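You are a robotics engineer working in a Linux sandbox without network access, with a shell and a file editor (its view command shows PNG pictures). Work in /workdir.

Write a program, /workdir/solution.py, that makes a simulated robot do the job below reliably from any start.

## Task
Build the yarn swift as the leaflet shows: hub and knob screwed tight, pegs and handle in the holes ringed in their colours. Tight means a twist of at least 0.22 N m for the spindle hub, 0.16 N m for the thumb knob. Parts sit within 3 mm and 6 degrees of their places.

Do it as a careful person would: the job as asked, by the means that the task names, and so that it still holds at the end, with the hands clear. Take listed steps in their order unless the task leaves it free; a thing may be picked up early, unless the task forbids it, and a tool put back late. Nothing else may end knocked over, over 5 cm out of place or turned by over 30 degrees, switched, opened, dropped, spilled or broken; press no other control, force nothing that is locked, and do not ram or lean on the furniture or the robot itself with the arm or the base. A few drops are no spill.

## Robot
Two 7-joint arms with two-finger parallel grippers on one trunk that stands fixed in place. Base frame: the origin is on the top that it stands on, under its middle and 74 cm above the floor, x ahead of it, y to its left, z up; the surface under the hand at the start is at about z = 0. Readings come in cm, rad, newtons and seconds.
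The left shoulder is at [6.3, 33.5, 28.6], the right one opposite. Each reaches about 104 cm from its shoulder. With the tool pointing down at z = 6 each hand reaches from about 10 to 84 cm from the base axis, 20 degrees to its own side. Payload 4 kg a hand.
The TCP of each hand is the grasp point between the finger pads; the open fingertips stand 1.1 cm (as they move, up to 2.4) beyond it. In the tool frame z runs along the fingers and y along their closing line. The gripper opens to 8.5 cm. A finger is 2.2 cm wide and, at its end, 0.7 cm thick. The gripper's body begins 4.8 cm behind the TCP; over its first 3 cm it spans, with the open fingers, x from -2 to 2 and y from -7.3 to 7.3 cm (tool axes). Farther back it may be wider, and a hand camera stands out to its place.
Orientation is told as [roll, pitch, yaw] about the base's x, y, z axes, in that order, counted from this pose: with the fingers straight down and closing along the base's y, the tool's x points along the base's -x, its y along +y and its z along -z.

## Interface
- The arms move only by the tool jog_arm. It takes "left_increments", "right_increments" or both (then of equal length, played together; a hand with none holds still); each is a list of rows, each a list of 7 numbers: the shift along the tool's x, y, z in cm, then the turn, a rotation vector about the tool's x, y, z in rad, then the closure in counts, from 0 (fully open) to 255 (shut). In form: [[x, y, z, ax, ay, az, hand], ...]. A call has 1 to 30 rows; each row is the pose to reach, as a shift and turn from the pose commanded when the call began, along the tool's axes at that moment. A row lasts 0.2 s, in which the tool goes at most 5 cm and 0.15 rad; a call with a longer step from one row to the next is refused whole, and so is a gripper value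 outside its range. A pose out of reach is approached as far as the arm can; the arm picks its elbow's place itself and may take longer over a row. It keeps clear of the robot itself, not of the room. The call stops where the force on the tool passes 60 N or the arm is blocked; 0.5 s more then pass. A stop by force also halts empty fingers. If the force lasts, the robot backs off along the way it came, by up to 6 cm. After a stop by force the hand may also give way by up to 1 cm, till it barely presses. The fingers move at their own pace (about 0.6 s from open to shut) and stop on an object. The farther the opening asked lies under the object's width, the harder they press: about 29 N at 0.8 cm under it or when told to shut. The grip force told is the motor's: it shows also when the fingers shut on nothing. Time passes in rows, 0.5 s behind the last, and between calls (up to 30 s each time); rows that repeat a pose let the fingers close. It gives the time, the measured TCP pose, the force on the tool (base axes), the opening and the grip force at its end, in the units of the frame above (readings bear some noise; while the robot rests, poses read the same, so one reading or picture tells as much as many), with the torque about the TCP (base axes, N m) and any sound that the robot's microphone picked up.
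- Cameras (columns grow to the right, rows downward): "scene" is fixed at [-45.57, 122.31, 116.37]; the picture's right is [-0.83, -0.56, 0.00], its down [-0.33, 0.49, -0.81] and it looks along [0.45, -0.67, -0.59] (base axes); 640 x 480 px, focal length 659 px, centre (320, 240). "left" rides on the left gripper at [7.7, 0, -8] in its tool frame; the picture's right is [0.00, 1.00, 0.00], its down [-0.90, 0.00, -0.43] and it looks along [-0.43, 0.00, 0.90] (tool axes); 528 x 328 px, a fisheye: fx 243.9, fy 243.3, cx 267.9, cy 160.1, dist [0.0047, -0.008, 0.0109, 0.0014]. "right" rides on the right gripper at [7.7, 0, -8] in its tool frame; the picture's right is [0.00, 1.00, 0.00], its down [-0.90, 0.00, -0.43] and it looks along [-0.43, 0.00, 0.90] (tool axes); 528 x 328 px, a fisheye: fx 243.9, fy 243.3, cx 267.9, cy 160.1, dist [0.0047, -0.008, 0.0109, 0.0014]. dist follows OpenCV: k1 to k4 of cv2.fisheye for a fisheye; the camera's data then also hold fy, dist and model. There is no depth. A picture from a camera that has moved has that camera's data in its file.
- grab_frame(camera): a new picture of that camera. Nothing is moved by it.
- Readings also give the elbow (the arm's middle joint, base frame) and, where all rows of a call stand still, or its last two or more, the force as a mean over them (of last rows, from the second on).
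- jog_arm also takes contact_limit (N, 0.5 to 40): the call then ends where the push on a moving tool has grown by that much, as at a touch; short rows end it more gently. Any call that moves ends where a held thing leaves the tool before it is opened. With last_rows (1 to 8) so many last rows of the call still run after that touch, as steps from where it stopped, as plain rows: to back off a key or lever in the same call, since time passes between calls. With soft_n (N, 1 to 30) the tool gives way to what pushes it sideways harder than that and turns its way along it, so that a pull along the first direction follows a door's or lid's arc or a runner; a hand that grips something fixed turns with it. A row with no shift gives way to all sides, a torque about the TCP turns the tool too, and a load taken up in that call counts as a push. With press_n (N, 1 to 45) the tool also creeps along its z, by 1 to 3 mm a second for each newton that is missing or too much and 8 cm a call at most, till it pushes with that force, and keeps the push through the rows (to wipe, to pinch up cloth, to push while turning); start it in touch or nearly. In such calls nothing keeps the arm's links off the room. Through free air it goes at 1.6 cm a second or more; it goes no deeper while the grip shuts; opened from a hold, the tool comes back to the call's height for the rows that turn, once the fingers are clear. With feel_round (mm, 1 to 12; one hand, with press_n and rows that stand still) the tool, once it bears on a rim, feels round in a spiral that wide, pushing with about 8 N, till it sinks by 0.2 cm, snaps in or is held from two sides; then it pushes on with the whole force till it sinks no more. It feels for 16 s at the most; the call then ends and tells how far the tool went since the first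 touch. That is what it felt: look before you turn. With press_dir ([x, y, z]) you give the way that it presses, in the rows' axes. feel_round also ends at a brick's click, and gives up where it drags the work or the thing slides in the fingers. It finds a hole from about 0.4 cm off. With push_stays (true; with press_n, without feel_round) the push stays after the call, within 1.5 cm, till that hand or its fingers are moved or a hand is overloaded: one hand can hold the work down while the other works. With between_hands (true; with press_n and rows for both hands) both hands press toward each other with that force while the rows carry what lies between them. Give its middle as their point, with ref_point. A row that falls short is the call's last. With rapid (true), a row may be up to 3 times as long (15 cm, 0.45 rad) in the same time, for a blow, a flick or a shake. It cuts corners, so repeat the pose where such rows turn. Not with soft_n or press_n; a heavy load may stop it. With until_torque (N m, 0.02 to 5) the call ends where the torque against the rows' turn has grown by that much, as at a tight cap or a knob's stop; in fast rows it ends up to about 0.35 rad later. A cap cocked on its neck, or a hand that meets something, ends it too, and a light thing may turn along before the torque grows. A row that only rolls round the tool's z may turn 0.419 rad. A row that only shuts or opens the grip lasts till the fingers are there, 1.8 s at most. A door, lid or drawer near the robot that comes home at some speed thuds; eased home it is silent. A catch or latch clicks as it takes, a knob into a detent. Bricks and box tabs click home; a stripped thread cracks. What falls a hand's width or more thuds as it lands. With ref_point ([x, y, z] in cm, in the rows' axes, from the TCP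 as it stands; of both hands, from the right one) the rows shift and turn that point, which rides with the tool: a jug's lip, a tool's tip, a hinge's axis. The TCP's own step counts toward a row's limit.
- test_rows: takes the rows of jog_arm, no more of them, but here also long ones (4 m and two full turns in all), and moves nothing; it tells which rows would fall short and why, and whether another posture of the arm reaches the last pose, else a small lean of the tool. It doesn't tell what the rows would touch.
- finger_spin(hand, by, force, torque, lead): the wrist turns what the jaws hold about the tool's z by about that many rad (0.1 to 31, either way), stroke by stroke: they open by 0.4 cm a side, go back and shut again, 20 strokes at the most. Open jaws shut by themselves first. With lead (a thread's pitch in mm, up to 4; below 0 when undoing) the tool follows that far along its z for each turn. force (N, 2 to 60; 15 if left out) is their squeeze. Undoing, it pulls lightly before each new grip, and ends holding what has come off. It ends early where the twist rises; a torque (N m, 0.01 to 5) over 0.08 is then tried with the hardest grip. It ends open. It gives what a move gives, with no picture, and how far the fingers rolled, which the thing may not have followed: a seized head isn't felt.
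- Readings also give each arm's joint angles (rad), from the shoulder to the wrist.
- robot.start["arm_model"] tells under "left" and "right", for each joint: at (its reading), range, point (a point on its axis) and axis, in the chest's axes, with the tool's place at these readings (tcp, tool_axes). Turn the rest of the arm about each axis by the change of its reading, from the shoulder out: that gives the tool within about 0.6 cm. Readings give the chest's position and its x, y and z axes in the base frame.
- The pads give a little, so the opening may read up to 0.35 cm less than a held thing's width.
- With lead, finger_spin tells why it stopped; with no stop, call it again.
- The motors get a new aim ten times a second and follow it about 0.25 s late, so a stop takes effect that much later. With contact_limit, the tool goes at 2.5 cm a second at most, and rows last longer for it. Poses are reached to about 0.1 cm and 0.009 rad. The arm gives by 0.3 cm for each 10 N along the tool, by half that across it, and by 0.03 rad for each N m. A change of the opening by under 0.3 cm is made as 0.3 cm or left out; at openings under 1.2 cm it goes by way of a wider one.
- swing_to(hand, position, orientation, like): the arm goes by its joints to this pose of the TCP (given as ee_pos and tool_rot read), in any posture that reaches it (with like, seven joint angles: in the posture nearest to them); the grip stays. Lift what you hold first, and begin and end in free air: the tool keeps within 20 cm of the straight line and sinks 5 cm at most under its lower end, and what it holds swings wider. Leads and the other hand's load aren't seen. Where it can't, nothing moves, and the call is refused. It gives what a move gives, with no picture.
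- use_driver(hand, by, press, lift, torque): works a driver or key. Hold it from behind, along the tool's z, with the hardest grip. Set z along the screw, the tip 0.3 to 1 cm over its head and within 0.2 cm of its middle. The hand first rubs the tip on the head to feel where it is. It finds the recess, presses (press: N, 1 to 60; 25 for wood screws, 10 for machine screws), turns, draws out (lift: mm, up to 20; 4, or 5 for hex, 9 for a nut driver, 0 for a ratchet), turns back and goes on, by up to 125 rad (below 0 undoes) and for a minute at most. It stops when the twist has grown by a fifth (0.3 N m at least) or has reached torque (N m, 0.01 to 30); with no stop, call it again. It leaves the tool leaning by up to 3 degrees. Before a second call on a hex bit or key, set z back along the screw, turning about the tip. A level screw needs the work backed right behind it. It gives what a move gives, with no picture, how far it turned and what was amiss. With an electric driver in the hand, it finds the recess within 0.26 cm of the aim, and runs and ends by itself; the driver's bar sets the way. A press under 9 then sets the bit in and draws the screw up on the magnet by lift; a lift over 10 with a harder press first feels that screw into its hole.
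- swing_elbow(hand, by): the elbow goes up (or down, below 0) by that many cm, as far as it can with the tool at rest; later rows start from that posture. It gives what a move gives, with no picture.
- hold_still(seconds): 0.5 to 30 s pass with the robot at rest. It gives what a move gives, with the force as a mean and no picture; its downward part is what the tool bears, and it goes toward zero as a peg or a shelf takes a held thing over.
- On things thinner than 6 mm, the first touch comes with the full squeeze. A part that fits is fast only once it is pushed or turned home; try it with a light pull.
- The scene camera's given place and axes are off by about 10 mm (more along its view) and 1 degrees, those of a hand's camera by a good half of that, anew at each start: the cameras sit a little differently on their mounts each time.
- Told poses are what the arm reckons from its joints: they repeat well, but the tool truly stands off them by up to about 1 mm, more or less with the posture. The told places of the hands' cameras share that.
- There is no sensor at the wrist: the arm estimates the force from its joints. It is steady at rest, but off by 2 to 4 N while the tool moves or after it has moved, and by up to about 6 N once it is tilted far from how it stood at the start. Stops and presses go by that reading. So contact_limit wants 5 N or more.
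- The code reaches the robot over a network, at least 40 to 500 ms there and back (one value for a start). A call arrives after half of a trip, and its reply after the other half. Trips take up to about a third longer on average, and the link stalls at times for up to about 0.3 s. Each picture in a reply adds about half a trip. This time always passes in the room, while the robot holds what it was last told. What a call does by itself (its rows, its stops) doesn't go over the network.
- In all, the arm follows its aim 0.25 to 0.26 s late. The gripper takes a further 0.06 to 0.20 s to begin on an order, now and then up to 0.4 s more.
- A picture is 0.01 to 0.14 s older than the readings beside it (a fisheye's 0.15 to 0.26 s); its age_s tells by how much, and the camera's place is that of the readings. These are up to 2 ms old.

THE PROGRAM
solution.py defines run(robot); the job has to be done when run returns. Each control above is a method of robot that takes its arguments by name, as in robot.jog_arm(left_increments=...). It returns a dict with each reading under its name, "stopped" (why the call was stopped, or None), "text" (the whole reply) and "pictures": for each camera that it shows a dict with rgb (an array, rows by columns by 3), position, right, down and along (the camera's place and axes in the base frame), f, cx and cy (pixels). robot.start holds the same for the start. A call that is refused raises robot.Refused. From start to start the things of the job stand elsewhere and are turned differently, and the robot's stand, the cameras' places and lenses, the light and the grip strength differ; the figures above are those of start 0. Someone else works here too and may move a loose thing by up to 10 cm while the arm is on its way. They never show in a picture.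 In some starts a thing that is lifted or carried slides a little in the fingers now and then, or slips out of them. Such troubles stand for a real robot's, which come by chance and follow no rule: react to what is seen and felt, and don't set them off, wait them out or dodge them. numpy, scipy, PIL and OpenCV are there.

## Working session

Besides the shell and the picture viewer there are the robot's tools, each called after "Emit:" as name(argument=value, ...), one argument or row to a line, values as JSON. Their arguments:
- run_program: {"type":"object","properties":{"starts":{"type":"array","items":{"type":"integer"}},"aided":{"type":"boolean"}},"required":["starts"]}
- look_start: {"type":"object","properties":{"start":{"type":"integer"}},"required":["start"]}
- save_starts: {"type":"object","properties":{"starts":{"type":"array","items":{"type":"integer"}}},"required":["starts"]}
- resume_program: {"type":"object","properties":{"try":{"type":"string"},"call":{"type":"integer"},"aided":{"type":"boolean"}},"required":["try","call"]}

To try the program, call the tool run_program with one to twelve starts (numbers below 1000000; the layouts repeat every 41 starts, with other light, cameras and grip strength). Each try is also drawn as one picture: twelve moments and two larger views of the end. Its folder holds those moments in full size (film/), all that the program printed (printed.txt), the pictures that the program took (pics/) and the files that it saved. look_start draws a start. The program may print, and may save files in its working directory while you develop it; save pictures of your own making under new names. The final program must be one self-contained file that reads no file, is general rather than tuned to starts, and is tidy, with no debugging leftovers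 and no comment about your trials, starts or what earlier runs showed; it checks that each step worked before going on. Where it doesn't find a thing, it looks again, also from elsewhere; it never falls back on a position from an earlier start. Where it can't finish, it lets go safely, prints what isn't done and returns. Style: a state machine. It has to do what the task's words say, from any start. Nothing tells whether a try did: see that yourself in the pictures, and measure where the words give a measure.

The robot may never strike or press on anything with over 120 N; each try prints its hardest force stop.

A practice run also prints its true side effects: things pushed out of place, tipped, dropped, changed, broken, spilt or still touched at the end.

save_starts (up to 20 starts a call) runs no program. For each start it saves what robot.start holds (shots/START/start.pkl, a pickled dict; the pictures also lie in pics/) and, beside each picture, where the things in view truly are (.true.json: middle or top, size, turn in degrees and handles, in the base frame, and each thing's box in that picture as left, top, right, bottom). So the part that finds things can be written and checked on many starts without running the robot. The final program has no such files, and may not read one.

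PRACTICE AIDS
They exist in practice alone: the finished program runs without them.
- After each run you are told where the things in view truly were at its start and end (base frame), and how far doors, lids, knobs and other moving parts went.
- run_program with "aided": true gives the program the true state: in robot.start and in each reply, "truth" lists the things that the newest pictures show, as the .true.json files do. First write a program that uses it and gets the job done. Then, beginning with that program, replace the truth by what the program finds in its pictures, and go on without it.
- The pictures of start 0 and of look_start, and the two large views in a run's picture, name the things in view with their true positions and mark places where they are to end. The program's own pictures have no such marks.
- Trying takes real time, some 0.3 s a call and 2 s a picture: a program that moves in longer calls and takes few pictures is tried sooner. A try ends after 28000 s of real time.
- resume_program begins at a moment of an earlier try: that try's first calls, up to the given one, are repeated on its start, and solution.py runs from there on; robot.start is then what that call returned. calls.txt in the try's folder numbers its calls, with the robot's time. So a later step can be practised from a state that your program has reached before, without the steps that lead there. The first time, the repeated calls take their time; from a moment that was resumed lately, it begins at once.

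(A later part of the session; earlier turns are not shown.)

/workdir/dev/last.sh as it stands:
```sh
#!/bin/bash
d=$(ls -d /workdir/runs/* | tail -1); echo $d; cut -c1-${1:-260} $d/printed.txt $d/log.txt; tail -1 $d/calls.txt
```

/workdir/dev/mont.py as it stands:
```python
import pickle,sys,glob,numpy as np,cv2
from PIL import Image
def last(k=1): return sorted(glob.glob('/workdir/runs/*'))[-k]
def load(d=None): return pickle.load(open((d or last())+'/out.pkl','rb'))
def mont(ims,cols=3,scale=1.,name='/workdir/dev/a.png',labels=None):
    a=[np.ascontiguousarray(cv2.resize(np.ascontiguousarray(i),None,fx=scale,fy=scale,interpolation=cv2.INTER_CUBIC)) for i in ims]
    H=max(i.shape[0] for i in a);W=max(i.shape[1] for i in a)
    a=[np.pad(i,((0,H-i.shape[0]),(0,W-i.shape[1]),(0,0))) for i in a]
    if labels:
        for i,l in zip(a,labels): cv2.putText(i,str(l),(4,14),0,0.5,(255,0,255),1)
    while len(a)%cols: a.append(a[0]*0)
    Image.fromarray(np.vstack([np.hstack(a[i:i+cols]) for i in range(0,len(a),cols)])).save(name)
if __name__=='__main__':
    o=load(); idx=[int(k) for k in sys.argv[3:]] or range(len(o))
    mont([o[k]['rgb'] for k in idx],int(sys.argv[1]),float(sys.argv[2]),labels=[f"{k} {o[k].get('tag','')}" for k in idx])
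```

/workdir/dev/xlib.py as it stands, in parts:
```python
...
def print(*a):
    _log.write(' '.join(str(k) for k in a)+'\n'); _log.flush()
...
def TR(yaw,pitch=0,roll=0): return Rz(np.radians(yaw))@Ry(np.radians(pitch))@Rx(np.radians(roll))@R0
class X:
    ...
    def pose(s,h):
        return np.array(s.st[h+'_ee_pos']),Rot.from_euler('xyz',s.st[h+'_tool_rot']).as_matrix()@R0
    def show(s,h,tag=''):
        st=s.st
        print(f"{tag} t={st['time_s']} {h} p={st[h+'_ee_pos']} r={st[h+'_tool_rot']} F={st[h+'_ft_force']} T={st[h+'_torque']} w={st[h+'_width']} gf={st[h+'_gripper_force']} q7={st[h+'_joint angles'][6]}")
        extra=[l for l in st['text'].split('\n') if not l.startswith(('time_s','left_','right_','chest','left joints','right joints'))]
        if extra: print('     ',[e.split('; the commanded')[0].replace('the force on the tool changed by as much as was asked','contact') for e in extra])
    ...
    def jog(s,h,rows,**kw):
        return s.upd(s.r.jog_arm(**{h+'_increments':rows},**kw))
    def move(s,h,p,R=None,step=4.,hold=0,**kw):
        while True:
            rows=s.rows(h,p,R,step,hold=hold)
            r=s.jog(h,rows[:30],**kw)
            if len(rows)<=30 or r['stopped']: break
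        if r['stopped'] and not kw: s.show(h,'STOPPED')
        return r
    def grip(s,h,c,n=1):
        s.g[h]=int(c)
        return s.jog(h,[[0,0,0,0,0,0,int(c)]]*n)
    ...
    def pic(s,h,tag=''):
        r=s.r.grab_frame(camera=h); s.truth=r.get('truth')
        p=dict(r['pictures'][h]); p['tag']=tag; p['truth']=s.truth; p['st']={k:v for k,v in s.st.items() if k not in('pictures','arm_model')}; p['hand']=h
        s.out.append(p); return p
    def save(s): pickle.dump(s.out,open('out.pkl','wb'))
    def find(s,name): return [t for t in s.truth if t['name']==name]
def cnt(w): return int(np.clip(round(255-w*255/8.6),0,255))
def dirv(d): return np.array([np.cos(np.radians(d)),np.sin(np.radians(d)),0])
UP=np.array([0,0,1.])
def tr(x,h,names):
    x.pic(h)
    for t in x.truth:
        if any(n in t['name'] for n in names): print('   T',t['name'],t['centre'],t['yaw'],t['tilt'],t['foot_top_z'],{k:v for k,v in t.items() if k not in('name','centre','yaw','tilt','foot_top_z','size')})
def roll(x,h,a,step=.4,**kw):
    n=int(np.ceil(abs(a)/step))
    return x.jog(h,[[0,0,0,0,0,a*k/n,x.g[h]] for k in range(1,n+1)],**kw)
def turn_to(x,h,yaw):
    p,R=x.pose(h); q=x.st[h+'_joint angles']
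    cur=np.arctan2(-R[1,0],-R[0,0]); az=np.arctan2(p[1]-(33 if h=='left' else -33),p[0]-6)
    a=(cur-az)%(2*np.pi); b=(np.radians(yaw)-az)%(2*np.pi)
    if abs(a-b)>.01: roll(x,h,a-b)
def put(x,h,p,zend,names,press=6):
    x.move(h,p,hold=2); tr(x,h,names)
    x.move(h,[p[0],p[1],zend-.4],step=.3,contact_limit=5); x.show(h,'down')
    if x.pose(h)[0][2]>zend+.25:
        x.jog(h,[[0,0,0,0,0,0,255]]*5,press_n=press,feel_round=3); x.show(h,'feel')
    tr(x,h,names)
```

```bash
cd /workdir; dev/last.sh 300;python3 dev/mont.py 4 0.8
```

```text
/workdir/runs/011_start0
grip t=411.3 left p=[50.92, 36.39, 2.47] r=[0.002, -0.003, 1.567] F=[-1.2, 1.3, -1.5] T=[-0.22, -0.2, 0.09] w=3.07 gf=28.7 q7=1.906
STOPPED t=415.8 left p=[36.73, 6.21, 17.95] r=[-0.003, 0.0, 1.993] F=[1.1, 1.1, 0.3] T=[-0.11, 0.25, -0.04] w=0.0 gf=21.1 q7=0.571
      ['stopped in row 9 (left hand): the held thing left the tool']
   T bearing ring [42.7, 16.4, 0.4] 20.0 180 [0.0, 0.8] {}
   T bearing ring [17.7, 36.9, 0.4] 12.0 0 [0.0, 0.8] {}
   T spindle hub [33.0, -1.5, 6.7] -175.0 0 [2.7, 10.7] {}
down t=420.1 left p=[33.07, -1.43, 13.08] r=[-0.002, 0.002, 1.991] F=[-0.5, -0.8, 0.9] T=[0.05, -0.01, -0.05] w=0.0 gf=21.2 q7=0.4
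      ['stopped in row 4 (left hand): contact']
feel t=437.4 left p=[33.42, -1.24, 13.05] r=[0.002, 0.004, 1.991] F=[-2.4, 1.0, 5.3] T=[-0.19, 0.0, -0.09] w=0.0 gf=21.1 q7=0.405
      ['the left tool went since the first touch: [0.35, 0.19, 0.0]']
   T bearing ring [42.7, 16.4, 0.4] 20.0 180 [0.0, 0.8] {}
   T bearing ring [17.7, 36.9, 0.4] 12.0 0 [0.0, 0.8] {}
   T spindle hub [33.0, -1.5, 6.7] -175.0 0 [2.7, 10.7] {}
   T bearing ring [42.7, 16.4, 0.4] 20.0 180 [0.0, 0.8] {}
   T bearing ring [17.7, 36.9, 0.4] 12.0 0 [0.0, 0.8] {}
grip t=449.2 left p=[32.25, 29.7, 2.73] r=[-0.003, -0.002, 3.122] F=[0.7, 1.8, 0.6] T=[-0.17, 0.06, -0.06] w=2.99 gf=28.8 q7=0.557
   T lower arm [35.7, 29.5, 15.4] 179.0 0 [14.3, 16.5] {}
   T lower arm [32.9, -1.4, 12.3] 152.0 0 [11.0, 13.5] {}
   T spindle hub [33.0, -1.5, 6.7] -175.0 0 [2.7, 10.7] {}
down t=461.5 left p=[29.93, 0.18, 9.01] r=[0.002, 0.004, 2.655] F=[-1.3, 1.2, -1.9] T=[-0.18, -0.28, 0.1] w=2.99 gf=28.8 q7=-0.175
   T lower arm [33.0, -1.5, 7.4] 152.0 0 [6.2, 8.6] {}
   T spindle hub [33.0, -1.5, 6.7] -175.0 0 [2.7, 10.7] {}
   T lower arm [33.0, -1.5, 6.8] 152.0 0 [5.7, 7.9] {}
grip t=481.5 right p=[25.3, -19.1, 2.72] r=[0.002, 0.0, 2.864] F=[0.4, -0.6, 0.7] T=[0.01, -0.15, 0.03] w=2.99 gf=28.3 q7=-0.553
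   T upper arm [28.5, -20.1, 15.4] -16.0 0 [14.2, 16.5] {}
   T lower arm [33.0, -1.5, 6.8] 152.0 0 [5.7, 7.9] {}
   T upper arm [33.1, -1.4, 12.3] -118.0 0 [11.1, 13.4] {}
down t=492.9 right p=[34.63, 1.62, 11.22] r=[-0.004, -0.003, 1.077] F=[1.3, 0.0, -1.2] T=[0.03, 0.19, 0.27] w=2.99 gf=28.8 q7=-2.597
      ['stopped in row 11 (right hand): contact']
feel t=499.3 right p=[34.57, 1.52, 8.41] r=[0.005, 0.012, 1.084] F=[0.0, -1.5, -1.8] T=[0.11, -0.08, -0.14] w=2.99 gf=29.1 q7=-2.562
      ['the right tool went since the first touch: [-0.07, -0.1, -2.78]', 'stopped in row 5 (right hand): it sank and bears again, or is held from two sides']
   T lower arm [33.0, -1.5, 6.8] 152.0 0 [5.7, 7.9] {}
   T upper arm [32.9, -1.5, 6.8] -118.0 1 [5.4, 8.3] {}
   T lower arm [33.0, -1.5, 6.8] 152.0 0 [5.7, 7.9] {}
   T upper arm [33.0, -1.5, 6.8] -118.0 0 [5.6, 8.0] {}
199 503.4 s grab_frame
```

View /workdir/dev/a.png

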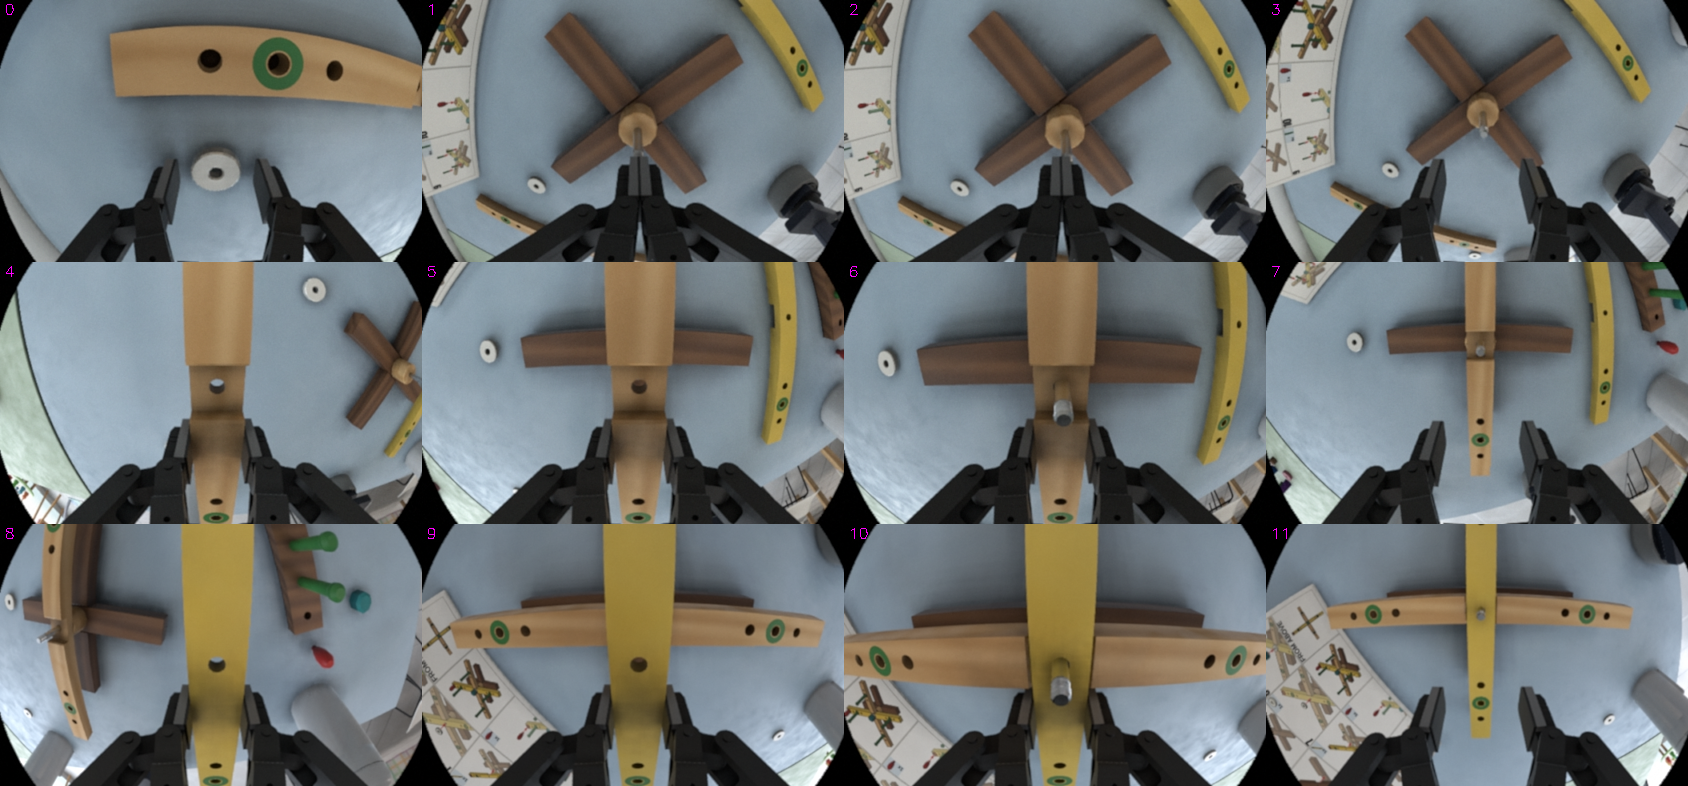

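```bash
cd /workdir; cat > dev/e9.py <<'E'
def ring(x,h,b,yaw,C,zend):
    for k in range(3):
        x.grip(h,cnt(5)); x.move(h,b+UP*12,TR(yaw)); x.move(h,b+UP*2.45,hold=1); x.grip(h,255); x.show(h,'grip')
        x.move(h,b+UP*16); x.pic(h)
        r=x.move(h,C+UP*16,TR(120),step=2)
        if not r['stopped']: break
        x.move(h,x.pose(h)[0]+UP*10); tr(x,h,['ring']); 
        b=np.array(min([t['centre'] for t in x.find('bearing ring') if t['centre'][2]<2],key=lambda c:np.hypot(*(np.array(c[:2])-x.pose(h)[0][:2]))))*[1,1,0]
    put(x,h,C+UP*13.6,zend,['ring']); x.grip(h,cnt(5)); x.move(h,C+UP*18); tr(x,h,['ring'])
def run(robot):
    x=X(robot); h='left'; x.g[h]=cnt(5.3); C=np.array([33,-1.5,0]); Y=-28
    x.move(h,C+UP*18); turn_to(x,h,150)
    x.move(h,[45,25,18],TR(120)); ring(x,h,np.array([50.9,36.4,0]),90,C,8.2)
    c=np.array([35.7,29.6,0]); g=c-3.5*dirv(-1)
    x.move(h,g+UP*18,TR(179)); x.move(h,g+UP*2.7,hold=1); x.grip(h,255); x.show(h,'grip'); x.move(h,g+UP*17)
    g=C-3.5*dirv(Y); x.move(h,g+UP*17,TR(Y+180)); put(x,h,g+UP*13.9,9.2,['lower']); x.grip(h,cnt(5)); x.move(h,g+UP*20); tr(x,h,['lower'])
    Y=x.find('lower arm')[0]['yaw']
    x.move(h,[35,35,25],TR(150))
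    h='right'
    x.move(h,[35,-35,25],TR(90)); c=np.array([28.6,-20.1,0]); g=c-3.5*dirv(-16)
    x.grip(h,cnt(5)); x.move(h,g+UP*18,TR(164)); x.move(h,g+UP*2.7,hold=1); x.grip(h,255); x.show(h,'grip'); x.move(h,g+UP*17)
    u=(Y+90+180)%180-180
    g=C-3.5*dirv(u); x.move(h,g+UP*17,TR(u+180)); put(x,h,g+UP*13.9,9.2,['upper','lower']); x.grip(h,cnt(5)); x.move(h,g+UP*20); tr(x,h,['upper','lower'])
    x.move(h,[35,-40,25],TR(120))
    h='left'
    b=np.array([17.7,36.9,0]); R=TR(150)
    # near the arm's own foot: lean the tool toward the base
    R=Rot.from_rotvec(np.cross(UP,dirv(18))*np.radians(27)).as_matrix()@TR(198)
    x.move(h,[30,38,20],R); x.move(h,b+UP*12,R); x.show(h); x.pic(h); x.grip(h,cnt(5)); 
    g=b+UP*0.55-R[:,2]*2.35+dirv(18)*0.6
    x.move(h,g+UP*1,R); x.show(h); x.move(h,g-UP*.3,R,step=.2,contact_limit=5); x.show(h); x.move(h,x.pose(h)[0]+UP*.1); x.pic(h); x.grip(h,255); x.show(h,'grip')
    x.move(h,g+UP*4); tr(x,h,['ring']); x.move(h,g+UP*4+[18,0,0],step=2);tr(x,h,['ring']); x.move(h,g+UP*1+[18,0,0]); x.move(h,g-UP*.4+[18,0,0],step=.2,contact_limit=5); x.grip(h,cnt(5)); x.move(h,g+UP*10+[18,0,0]); tr(x,h,['ring'])
    b=np.array([t['centre'] for t in x.find('bearing ring') if t['centre'][2]<2][0])*[1,1,0]
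    ring(x,h,b,150,C,11.2)
    x.move(h,[35,40,25],TR(150))
    h='right'; b=np.array([24,-41.6,0]); x.move(h,[34,-45,18],TR(174)); x.grip(h,cnt(5.5))
    R=TR(174,-14); g=b+UP*0.6-R[:,2]*2.35
    x.move(h,g+UP*10,R); x.pic(h); x.move(h,g,R,hold=1); x.show(h); x.grip(h,255); x.show(h,'grip'); x.move(h,g+UP*3); x.move(h,g+UP*3+[8,-6,0]);  x.move(h,g-UP*.3+[8,-6,0],step=.2,contact_limit=5); x.grip(h,cnt(5.5)); x.move(h,g+UP*12+[8,-6,0]); tr(x,h,['knob'])
    t=x.find('thumb knob')[0]; b=np.array(t['centre'])*[1,1,0]
    x.move(h,b+UP*12,TR(t['yaw']+90)); x.move(h,b+UP*2.7,hold=1); x.pic(h); x.grip(h,255); x.show(h,'grip'); x.move(h,b+UP*17); x.move(h,C+UP*17,step=2)
    x.move(h,C+UP*13.9,hold=2); tr(x,h,['knob']); x.move(h,C+UP*11.5,step=.2,contact_limit=5); x.show(h); tr(x,h,['knob'])
    x.save()
E
cat dev/xlib.py dev/e9.py > solution.py
```

```text
(no output)
```

Emit:
resume_program(
  try="010_start0",
  call=151,
  aided=true,
)

```text
start 0: the program ran to its end; ended at 602 s after 102 calls; force stops 0; side effects: swift knob is still touched; picture: runs/012_start0/film.png
truly, at the start (base frame, cm): studded foot bar middle [25.3, -2.8, 2.1], turned -14.0 degrees; cross foot bar middle [31.9, 12.0, 1.4], turned -162.0 degrees; bearing ring middle [50.9, 36.4, 0.4], turned 87.0 degrees; bearing ring middle [17.7, 36.9, 0.4], turned 12.0 degrees; lower arm middle [35.7, 29.6, 1.1], turned 179.0 degrees; upper arm middle [28.6, -20.1, 1.1], turned -16.0 degrees; skein peg middle [28.7, -31.2, 5.8], turned 2.0 degrees; skein peg middle [33.2, -31.1, 5.8], turned 2.0 degrees; skein peg middle [37.7, -30.9, 5.8], turned 2.0 degrees; skein peg middle [42.2, -30.8, 5.8], turned 2.0 degrees; winding handle middle [17.9, -33.0, 2.7], turned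 123.0 degrees; spindle hub middle [40.5, 43.2, 1.8], turned 40.0 degrees; thumb knob middle [24.0, -41.6, 1.2], turned 84.0 degrees; yarn swift leaflet middle [65.6, 1.3, 13.3], turned -87.0 degrees; peg block middle [33.2, -31.1, 1.2], turned -88.0 degrees
truly, at the end (base frame, cm): studded foot bar middle [33.0, -1.5, 2.1], turned -28.0 degrees; cross foot bar middle [33.0, -1.4, 1.4], turned -118.0 degrees; bearing ring middle [16.9, 36.9, 0.4], turned 12.0 degrees; lower arm middle [33.1, -1.5, 7.6], turned 152.0 degrees; upper arm middle [33.1, -1.5, 7.6], turned -118.0 degrees; skein peg middle [28.7, -31.2, 5.8], turned 2.0 degrees; skein peg middle [33.2, -31.1, 5.8], turned 2.0 degrees; skein peg middle [37.7, -30.9, 5.8], turned 2.0 degrees; skein peg middle [42.2, -30.8, 5.8], turned 2.0 degrees; winding handle middle [17.9, -33.0, 2.7], turned 123.0 degrees; spindle hub middle [33.0, -1.5, 6.7], turned -175.0 degrees; thumb knob middle [33.0, -1.5, 11.7], turned 85.0 degrees; peg block middle [33.2, -31.1, 1.2], turned -88.0 degrees; yarn swift leaflet middle [65.6, 1.3, 13.3], turned -87.0 degrees
```

```bash
cd /workdir; dev/last.sh 200
```

```text
/workdir/runs/012_start0
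grip t=411.0 left p=[50.89, 36.37, 2.51] r=[0.0, -0.004, 1.569] F=[-0.8, 1.6, -1.0] T=[-0.16, -0.26, 0.08] w=3.07 gf=28.3 q7=1.885
   T bearing ring [33.1, -1.5, 11.5] 119.0 0 [11.1, 12.0] {}
   T bearing ring [17.7, 36.9, 0.4] 12.0 0 [0.0, 0.8] {}
down t=422.5 left p=[33.07, -1.56, 13.08] r=[-0.004, 0.002, 2.096] F=[-0.6, 1.2, 0.5] T=[-0.12, -0.08, 0.13] w=3.07 gf=29.0 q7=0.344
      ['stopped in row 4 (left hand): contact']
feel t=429.9 left p=[32.93, -1.44, 8.2] r=[-0.003, -0.003, 2.098] F=[-0.8, 1.7, 1.2] T=[-0.29, -0.13, 0.03] w=3.04 gf=28.9 q7=0.368
      ['the left tool went since the first touch: [-0.13, 0.12, -4.86]', 'stopped in row 5 (left hand): it sank and bears again, or is held from two sides']
   T bearing ring [33.0, -1.4, 6.1] 119.0 0 [5.7, 6.5] {}
   T bearing ring [17.7, 36.9, 0.4] 12.0 0 [0.0, 0.8] {}
   T bearing ring [33.0, -1.4, 6.1] 119.0 0 [5.7, 6.5] {}
   T bearing ring [17.7, 36.9, 0.4] 12.0 0 [0.0, 0.8] {}
grip t=440.6 left p=[32.23, 29.68, 2.75] r=[0.002, 0.002, 3.126] F=[0.0, 1.1, 0.6] T=[-0.23, 0.12, 0.02] w=2.99 gf=28.8 q7=0.653
   T lower arm [32.9, -1.5, 12.2] 152.0 1 [10.9, 13.5] {}
down t=453.2 left p=[29.9, 0.1, 9.28] r=[-0.002, -0.007, 2.651] F=[-0.1, 0.9, -1.1] T=[-0.05, -0.13, 0.0] w=2.99 gf=28.1 q7=-0.129
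      ['stopped in row 18 (left hand): contact']
   T lower arm [33.0, -1.5, 7.6] 152.0 0 [6.4, 8.8] {}
   T lower arm [33.0, -1.5, 7.6] 152.0 0 [6.5, 8.7] {}
grip t=472.5 right p=[25.22, -19.11, 2.69] r=[0.005, 0.0, 2.862] F=[1.1, 0.8, 0.8] T=[-0.25, -0.09, -0.24] w=2.99 gf=28.7 q7=-0.569
   T lower arm [33.0, -1.5, 7.6] 152.0 0 [6.5, 8.7] {}
   T upper arm [33.0, -1.5, 12.3] -118.0 0 [11.2, 13.5] {}
down t=484.9 right p=[34.61, 1.64, 9.22] r=[-0.002, -0.002, 1.087] F=[0.6, -0.2, -0.3] T=[-0.19, -0.04, 0.09] w=2.99 gf=28.8 q7=-2.552
      ['stopped in row 18 (right hand): contact']
   T lower arm [33.0, -1.5, 7.6] 152.0 0 [6.5, 8.7] {}
   T upper arm [33.0, -1.5, 7.6] -118.0 0 [6.5, 8.7] {}
   T lower arm [33.0, -1.5, 7.6] 152.0 0 [6.5, 8.7] {}
   T upper arm [33.0, -1.5, 7.6] -118.0 0 [6.5, 8.7] {}
 t=496.7 left p=[17.64, 36.92, 12.05] r=[0.002, -0.47, -2.827] F=[0.0, 2.2, -1.4] T=[-0.33, 0.09, 0.23] w=4.99 gf=0.1 q7=0.487
 t=499.9 left p=[19.27, 37.42, 3.62] r=[0.0, -0.475, -2.828] F=[0.9, 2.4, -0.2] T=[-0.37, 0.15, 0.22] w=4.99 gf=0.0 q7=0.703
 t=502.2 left p=[19.3, 37.4, 2.36] r=[0.0, -0.469, -2.828] F=[0.0, 1.2, -0.2] T=[-0.23, 0.02, 0.16] w=4.99 gf=0.1 q7=0.749
grip t=505.7 left p=[19.5, 37.51, 2.87] r=[0.0, -0.469, -2.828] F=[2.4, 4.5, 13.3] T=[-0.39, -0.01, 0.16] w=0.0 gf=18.9 q7=0.733
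STOPPED t=506.9 left p=[19.07, 37.31, 6.19] r=[0.002, -0.466, -2.826] F=[-0.4, 2.2, -0.3] T=[-0.34, -0.04, 0.03] w=0.0 gf=21.9 q7=0.649
      ['stopped in row 1 (left hand): the held thing left the tool']
   T bearing ring [33.0, -1.5, 6.1] 119.0 0 [5.7, 6.5] {}
   T bearing ring [16.9, 36.9, 0.4] 12.0 0 [0.0, 0.8] {}
   T bearing ring [33.0, -1.5, 6.1] 119.0 0 [5.7, 6.5] {}
   T bearing ring [16.9, 36.9, 0.4] 12.0 0 [0.0, 0.8] {}
   T bearing ring [33.0, -1.5, 6.1] 119.0 0 [5.7, 6.5] {}
   T bearing ring [16.9, 36.9, 0.4] 12.0 0 [0.0, 0.8] {}
grip t=526.3 left p=[21.78, 36.98, 11.94] r=[0.035, -0.113, 2.819] F=[-0.6, 2.5, -0.6] T=[-0.35, -0.08, 0.03] w=0.0 gf=23.8 q7=0.48
   T bearing ring [33.0, -1.5, 6.1] 119.0 0 [5.7, 6.5] {}
   T bearing ring [16.9, 36.9, 0.4] 12.0 0 [0.0, 0.8] {}
down t=538.2 left p=[33.06, -1.51, 13.09] r=[0.003, 0.002, 2.098] F=[-0.1, 0.7, 1.4] T=[-0.06, -0.01, 0.14] w=0.0 gf=22.9 q7=0.918
      ['stopped in row 4 (left hand): contact']
feel t=555.8 left p=[33.38, -1.69, 13.06] r=[0.002, 0.003, 2.096] F=[-0.9, 1.6, 6.5] T=[0.03, -0.04, 0.08] w=0.0 gf=23.2 q7=0.922
      ['the left tool went since the first touch: [0.3, -0.18, 0.0]']
   T bearing ring [33.0, -1.5, 6.1] 119.0 0 [5.7, 6.5] {}
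   T bearing ring [16.9, 36.9, 0.4] 12.0 0 [0.0, 0.8] {}
   T bearing ring [33.0, -1.5, 6.1] 119.0 0 [5.7, 6.5] {}
   T bearing ring [16.9, 36.9, 0.4] 12.0 0 [0.0, 0.8] {}
 t=571.2 right p=[24.62, -41.67, 2.87] r=[0.002, -0.246, 3.037] F=[1.1, -0.6, 1.3] T=[-0.02, 0.19, 0.09] w=5.49 gf=0.1 q7=0.771
grip t=572.8 right p=[24.63, -41.66, 2.88] r=[0.0, -0.244, 3.037] F=[1.0, -0.5, 1.4] T=[-0.04, 0.18, 0.09] w=3.41 gf=28.0 q7=0.773
   T thumb knob [32.0, -47.6, 1.2] 84.0 0 [0.0, 2.3] {}
grip t=589.1 right p=[31.92, -47.63, 2.65] r=[0.0, -0.007, 3.038] F=[-0.5, -0.1, -0.3] T=[-0.25, -0.18, 0.15] w=3.41 gf=28.8 q7=1.077
   T thumb knob [33.1, -1.5, 12.4] 84.0 0 [11.3, 13.6] {}
 t=600.7 right p=[33.05, -1.5, 13.02] r=[-0.002, -0.007, 3.038] F=[-0.1, -1.1, 0.5] T=[-0.21, 0.53, 0.0] w=3.41 gf=28.4 q7=-0.749
      ['stopped in row 6 (right hand): contact']
   T thumb knob [33.1, -1.5, 11.7] 85.0 0 [10.6, 12.9] {}
253 601.1 s grab_frame
```

```bash
cd /workdir; cat > dev/e10.py <<'E'
def run(robot):
    x=X(robot); h='right'; x.g[h]=255
    x.jog(h,[[0,0,0,0,0,0,255]]*5,press_n=8,feel_round=2); x.show(h,'feel'); tr(x,h,['knob'])
    for s in range(12):
        a=np.pi if s==0 else 1.5*np.pi
        r=roll(x,h,a,step=.3,press_n=8,until_torque=0.15); x.show(h,'roll'); tr(x,h,['knob','stud'])
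        if r['stopped']: break
        x.grip(h,cnt(5)); roll(x,h,-1.5*np.pi); x.grip(h,255); x.show(h,'grip')
    x.save()
E
cat dev/xlib.py dev/e10.py > solution.py
```

```text
(no output)
```

Emit:
resume_program(
  try="012_start0",
  call=252,
  aided=true,
)

```text
start 0: the program ran to its end; ended at 616 s after 4 calls; force stops 0; side effects: swift knob is still touched; picture: runs/013_start0/film.png
truly, at the start (base frame, cm): studded foot bar middle [25.3, -2.8, 2.1], turned -14.0 degrees; cross foot bar middle [31.9, 12.0, 1.4], turned -162.0 degrees; bearing ring middle [50.9, 36.4, 0.4], turned 87.0 degrees; bearing ring middle [17.7, 36.9, 0.4], turned 12.0 degrees; lower arm middle [35.7, 29.6, 1.1], turned 179.0 degrees; upper arm middle [28.6, -20.1, 1.1], turned -16.0 degrees; skein peg middle [28.7, -31.2, 5.8], turned 2.0 degrees; skein peg middle [33.2, -31.1, 5.8], turned 2.0 degrees; skein peg middle [37.7, -30.9, 5.8], turned 2.0 degrees; skein peg middle [42.2, -30.8, 5.8], turned 2.0 degrees; winding handle middle [17.9, -33.0, 2.7], turned 123.0 degrees; spindle hub middle [40.5, 43.2, 1.8], turned 40.0 degrees; thumb knob middle [24.0, -41.6, 1.2], turned 84.0 degrees; yarn swift leaflet middle [65.6, 1.3, 13.3], turned -87.0 degrees; peg block middle [33.2, -31.1, 1.2], turned -88.0 degrees
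truly, at the end (base frame, cm): studded foot bar middle [35.0, -0.5, 2.1], turned -29.0 degrees; cross foot bar middle [35.0, -0.4, 1.4], turned -119.0 degrees; bearing ring middle [17.7, 36.9, 0.4], turned 12.0 degrees; lower arm middle [35.0, -0.5, 7.6], turned 138.0 degrees; upper arm middle [35.0, -0.5, 7.6], turned -133.0 degrees; skein peg middle [28.7, -31.2, 5.8], turned 2.0 degrees; skein peg middle [33.2, -31.1, 5.8], turned 2.0 degrees; skein peg middle [37.7, -30.9, 5.8], turned 2.0 degrees; skein peg middle [42.2, -30.8, 5.8], turned 2.0 degrees; winding handle middle [17.9, -33.0, 2.7], turned 123.0 degrees; spindle hub middle [35.0, -0.5, 6.7], turned -176.0 degrees; thumb knob middle [32.7, -1.1, 9.8], turned 51.0 degrees; peg block middle [33.2, -31.1, 1.2], turned -88.0 degrees; yarn swift leaflet middle [65.6, 1.3, 13.3], turned -87.0 degrees
```

```bash
cd /workdir; dev/last.sh 200
```

```text
/workdir/runs/013_start0
feel t=612.1 right p=[32.96, -1.45, 11.31] r=[0.002, -0.007, 3.023] F=[2.1, -2.5, 8.5] T=[-0.23, -0.13, -0.16] w=3.41 gf=28.8 q7=-0.756
      ['the right tool went since the first touch: [-0.09, 0.01, -0.09]']
   T thumb knob [33.1, -1.5, 9.8] 83.0 1 [8.6, 11.0] {}
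roll t=614.7 right p=[32.66, -1.06, 11.34] r=[0.004, -0.007, 2.459] F=[0.1, -1.0, 0.5] T=[-0.02, -0.11, -0.14] w=3.41 gf=28.6 q7=-1.229
      ['stopped in row 3 (right hand): the torque grew by the amount asked']
   T studded foot bar [35.0, -0.5, 2.1] -29.0 0 [0.0, 4.1] {}
   T thumb knob [32.7, -1.1, 9.8] 51.0 0 [8.7, 11.0] {}
256 615.2 s grab_frame
```

```bash
cd /workdir; python3 -c "
from PIL import Image
im=Image.open('runs/013_start0/film.png'); print(im.size); im.resize((im.width*2//3,im.height*2//3)).save('dev/a.png')"; diff <(head -252 runs/012_start0/calls.txt) <(head -252 runs/013_start0/calls.txt) | head -20
```

```text
(1280, 1000)
173,252c173,252
< 173 442.5 s jog_arm
< 174 445.8 s jog_arm
< 175 448.1 s jog_arm
< 176 448.4 s grab_frame
< 177 453.2 s jog_arm
< 178 453.6 s grab_frame
< 179 455.4 s jog_arm
< 180 456.9 s jog_arm
< 181 457.3 s grab_frame
< 182 460.5 s jog_arm
< 183 464.0 s jog_arm
< 184 465.6 s jog_arm
< 185 468.6 s jog_arm
< 186 470.5 s jog_arm
< 187 472.5 s jog_arm
< 188 474.2 s jog_arm
< 189 478.2 s jog_arm
< 190 479.7 s jog_arm
< 191 480.1 s grab_frame
```

View /workdir/dev/a.png

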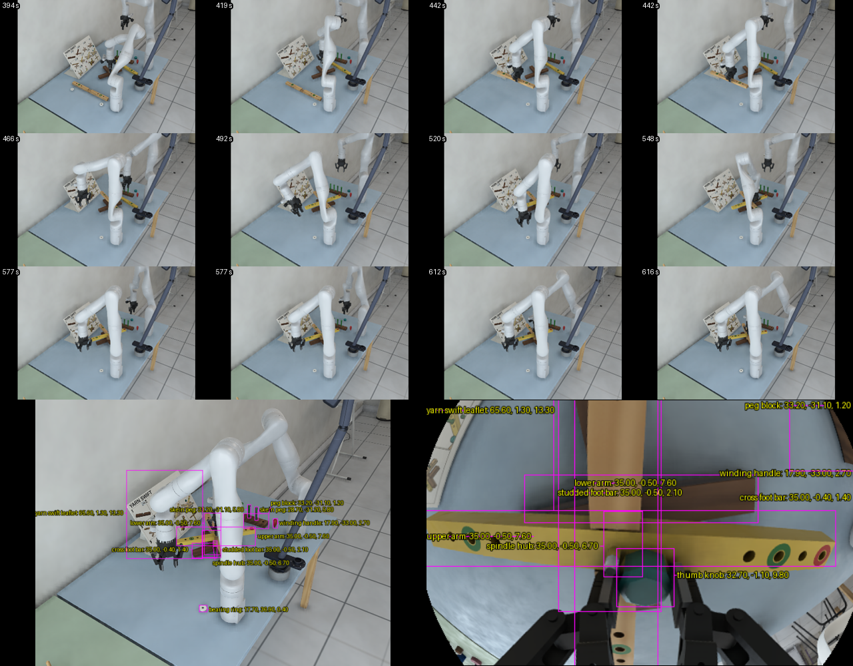

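```bash
cd /workdir; python3 -c "
import sys; sys.path.insert(0,'dev')
from mont import *
ims=[];lab=[]
for s in range(30):
    d=pickle.load(open(f'shots/{s}/start.pkl','rb'))
    c='left' if s%2==0 else 'right'
    p=d['pictures'][c]; ims.append(p['rgb']); lab.append(s)
    if s<8: print(s,[(p['f'],p['fy'],p['cx'],p['cy'],list(p['dist'])) for p in (d['pictures']['left'],d['pictures']['right'])][0], np.round(p['position']-d[c+'_ee_pos'],2), p['along'])
mont(ims,5,0.66,labels=lab)
" | sed 's/np.float64//g'
```

```text
0 (243.9, 243.3, 267.9, 160.1, [(0.0047), (-0.008), (0.0109), (0.0014)]) [-7.75 -0.06  8.06] [ 0.4311 -0.0015 -0.9023]
1 (243.9, 243.3, 267.9, 160.1, [(0.0047), (-0.008), (0.0109), (0.0014)]) [-7.37  0.11  7.46] [ 0.4274 -0.005  -0.904 ]
2 (243.9, 243.3, 267.9, 160.1, [(0.0047), (-0.008), (0.0109), (0.0014)]) [-7.8  -0.01  8.05] [ 4.316e-01 -6.000e-04 -9.021e-01]
3 (243.9, 243.3, 267.9, 160.1, [(0.0047), (-0.008), (0.0109), (0.0014)]) [-7.73 -0.08  8.02] [ 4.293e-01  6.000e-04 -9.031e-01]
4 (243.9, 243.3, 267.9, 160.1, [(0.0047), (-0.008), (0.0109), (0.0014)]) [-7.65 -0.1   8.05] [ 0.4287  0.0022 -0.9035]
5 (243.9, 243.3, 267.9, 160.1, [(0.0047), (-0.008), (0.0109), (0.0014)]) [-7.79 -0.01  8.03] [ 4.303e-01 -1.000e-04 -9.026e-01]
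6 (243.9, 243.3, 267.9, 160.1, [(0.0047), (-0.008), (0.0109), (0.0014)]) [-7.78  0.04  8.03] [ 0.4319 -0.     -0.902 ]
7 (243.9, 243.3, 267.9, 160.1, [(0.0047), (-0.008), (0.0109), (0.0014)]) [-7.77  0.01  8.  ] [ 4.323e-01  2.000e-04 -9.017e-01]
```

View /workdir/dev/a.png

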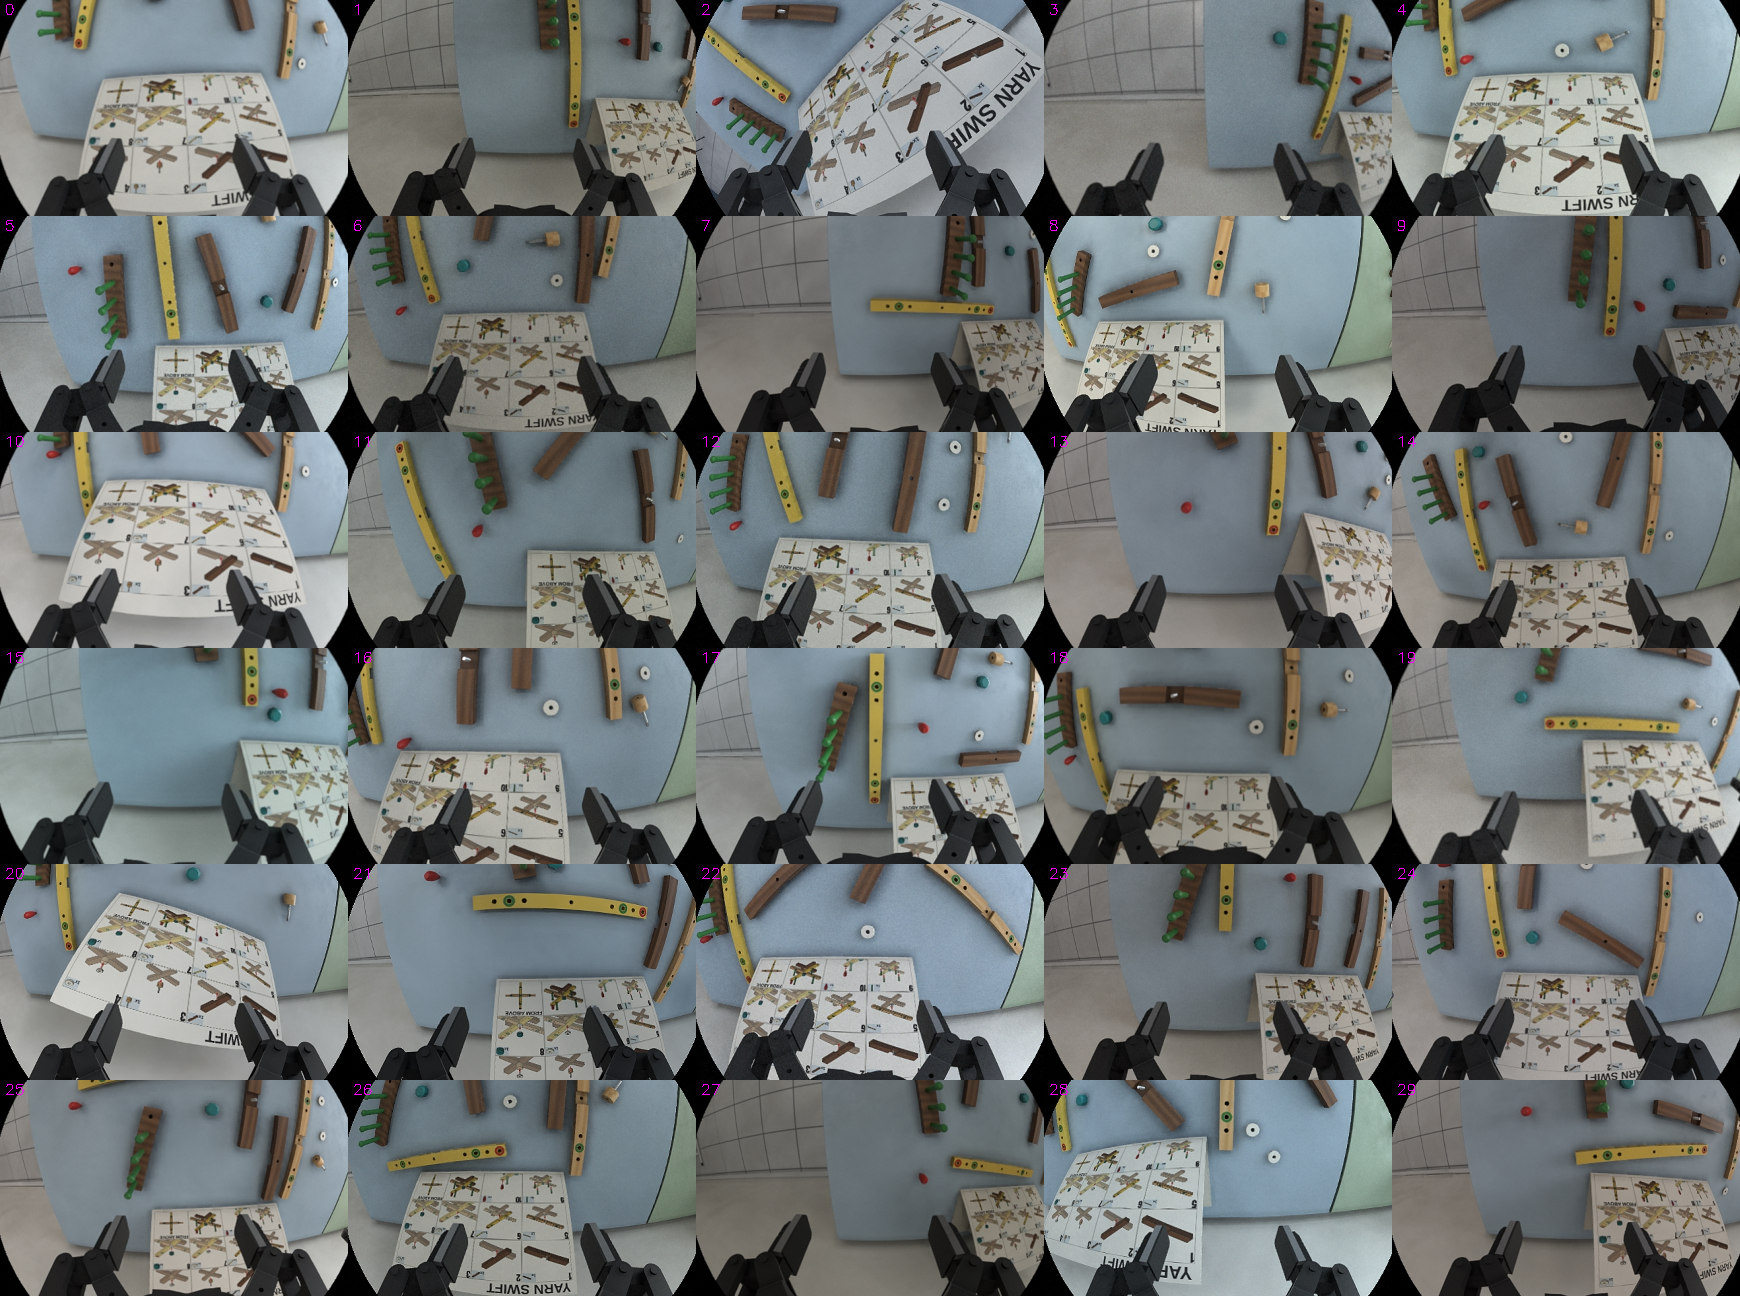

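```bash
cd /workdir; cat > dev/cam.py <<'E'
import numpy as np, cv2, json
from PIL import Image
def project(p,X):
    A=np.array([p['right'],p['down'],p['along']]); c=(np.asarray(X,float)-p['position'])@A.T
    r=np.hypot(c[...,0],c[...,1]); t=np.arctan2(r,c[...,2]); k=p['dist']; t2=t*t
    d=t*(1+t2*(k[0]+t2*(k[1]+t2*(k[2]+t2*k[3]))))/np.maximum(r,1e-9)
    return np.stack([p['f']*d*c[...,0]+p['cx'],p['fy']*d*c[...,1]+p['cy']],-1)
def loadpic(path):
    p={k:(np.array(v) if isinstance(v,list) else v) for k,v in json.load(open(path[:-4]+'.json')).items()}
    p['rgb']=np.array(Image.open(path).convert('RGB')); return p
def ortho(p,o,u,v,ur,vr,res=40):
    a=np.arange(ur[0],ur[1],1/res);b=np.arange(vr[1],vr[0],-1/res)
    X=np.array(o)+a[None,:,None]*np.array(u)+b[:,None,None]*np.array(v)
    uv=project(p,X).astype(np.float32)
    im=cv2.remap(p['rgb'],uv[...,0],uv[...,1],cv2.INTER_CUBIC)
    for t in range(int(np.ceil(ur[0])),int(ur[1])+1):
        x=int((t-ur[0])*res); cv2.line(im,(x,0),(x,8),(255,0,0)); cv2.putText(im,str(t),(x+2,20),0,.4,(255,0,0))
    for t in range(int(np.ceil(vr[0])),int(vr[1])+1):
        y=int((vr[1]-t)*res); cv2.line(im,(0,y),(8,y),(255,0,0)); cv2.putText(im,str(t),(10,y+4),0,.4,(255,0,0))
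    return im
E
cat > dev/m1.py <<'E'
import sys; sys.path.insert(0,'dev')
from mont import *; from cam import *
def dv(d): return np.array([np.cos(np.radians(d)),np.sin(np.radians(d)),0])
o=load('runs/003_start0'); P=[list(r['pictures'].values())[0] for r in o]
a=ortho(P[12],[35.7,29.6,2.2],dv(-1),dv(89),(-3,21),(-2.5,2.5),60)
b=ortho(P[14],[28.6,-20.1,2.2],dv(-16),dv(74),(-3,21),(-2.5,2.5),60)
c=ortho(P[10],[35.7,29.6,2.2],dv(-1),dv(89),(-12,12),(-2.5,2.5),60)
d=ortho(P[8],[25.3,-2.8,2.7],dv(-14),dv(76),(-12,12),(-2.5,2.5),60)
mont([a,b,c,d],1)
E
python3 dev/m1.py
```

```text
(no output)
```

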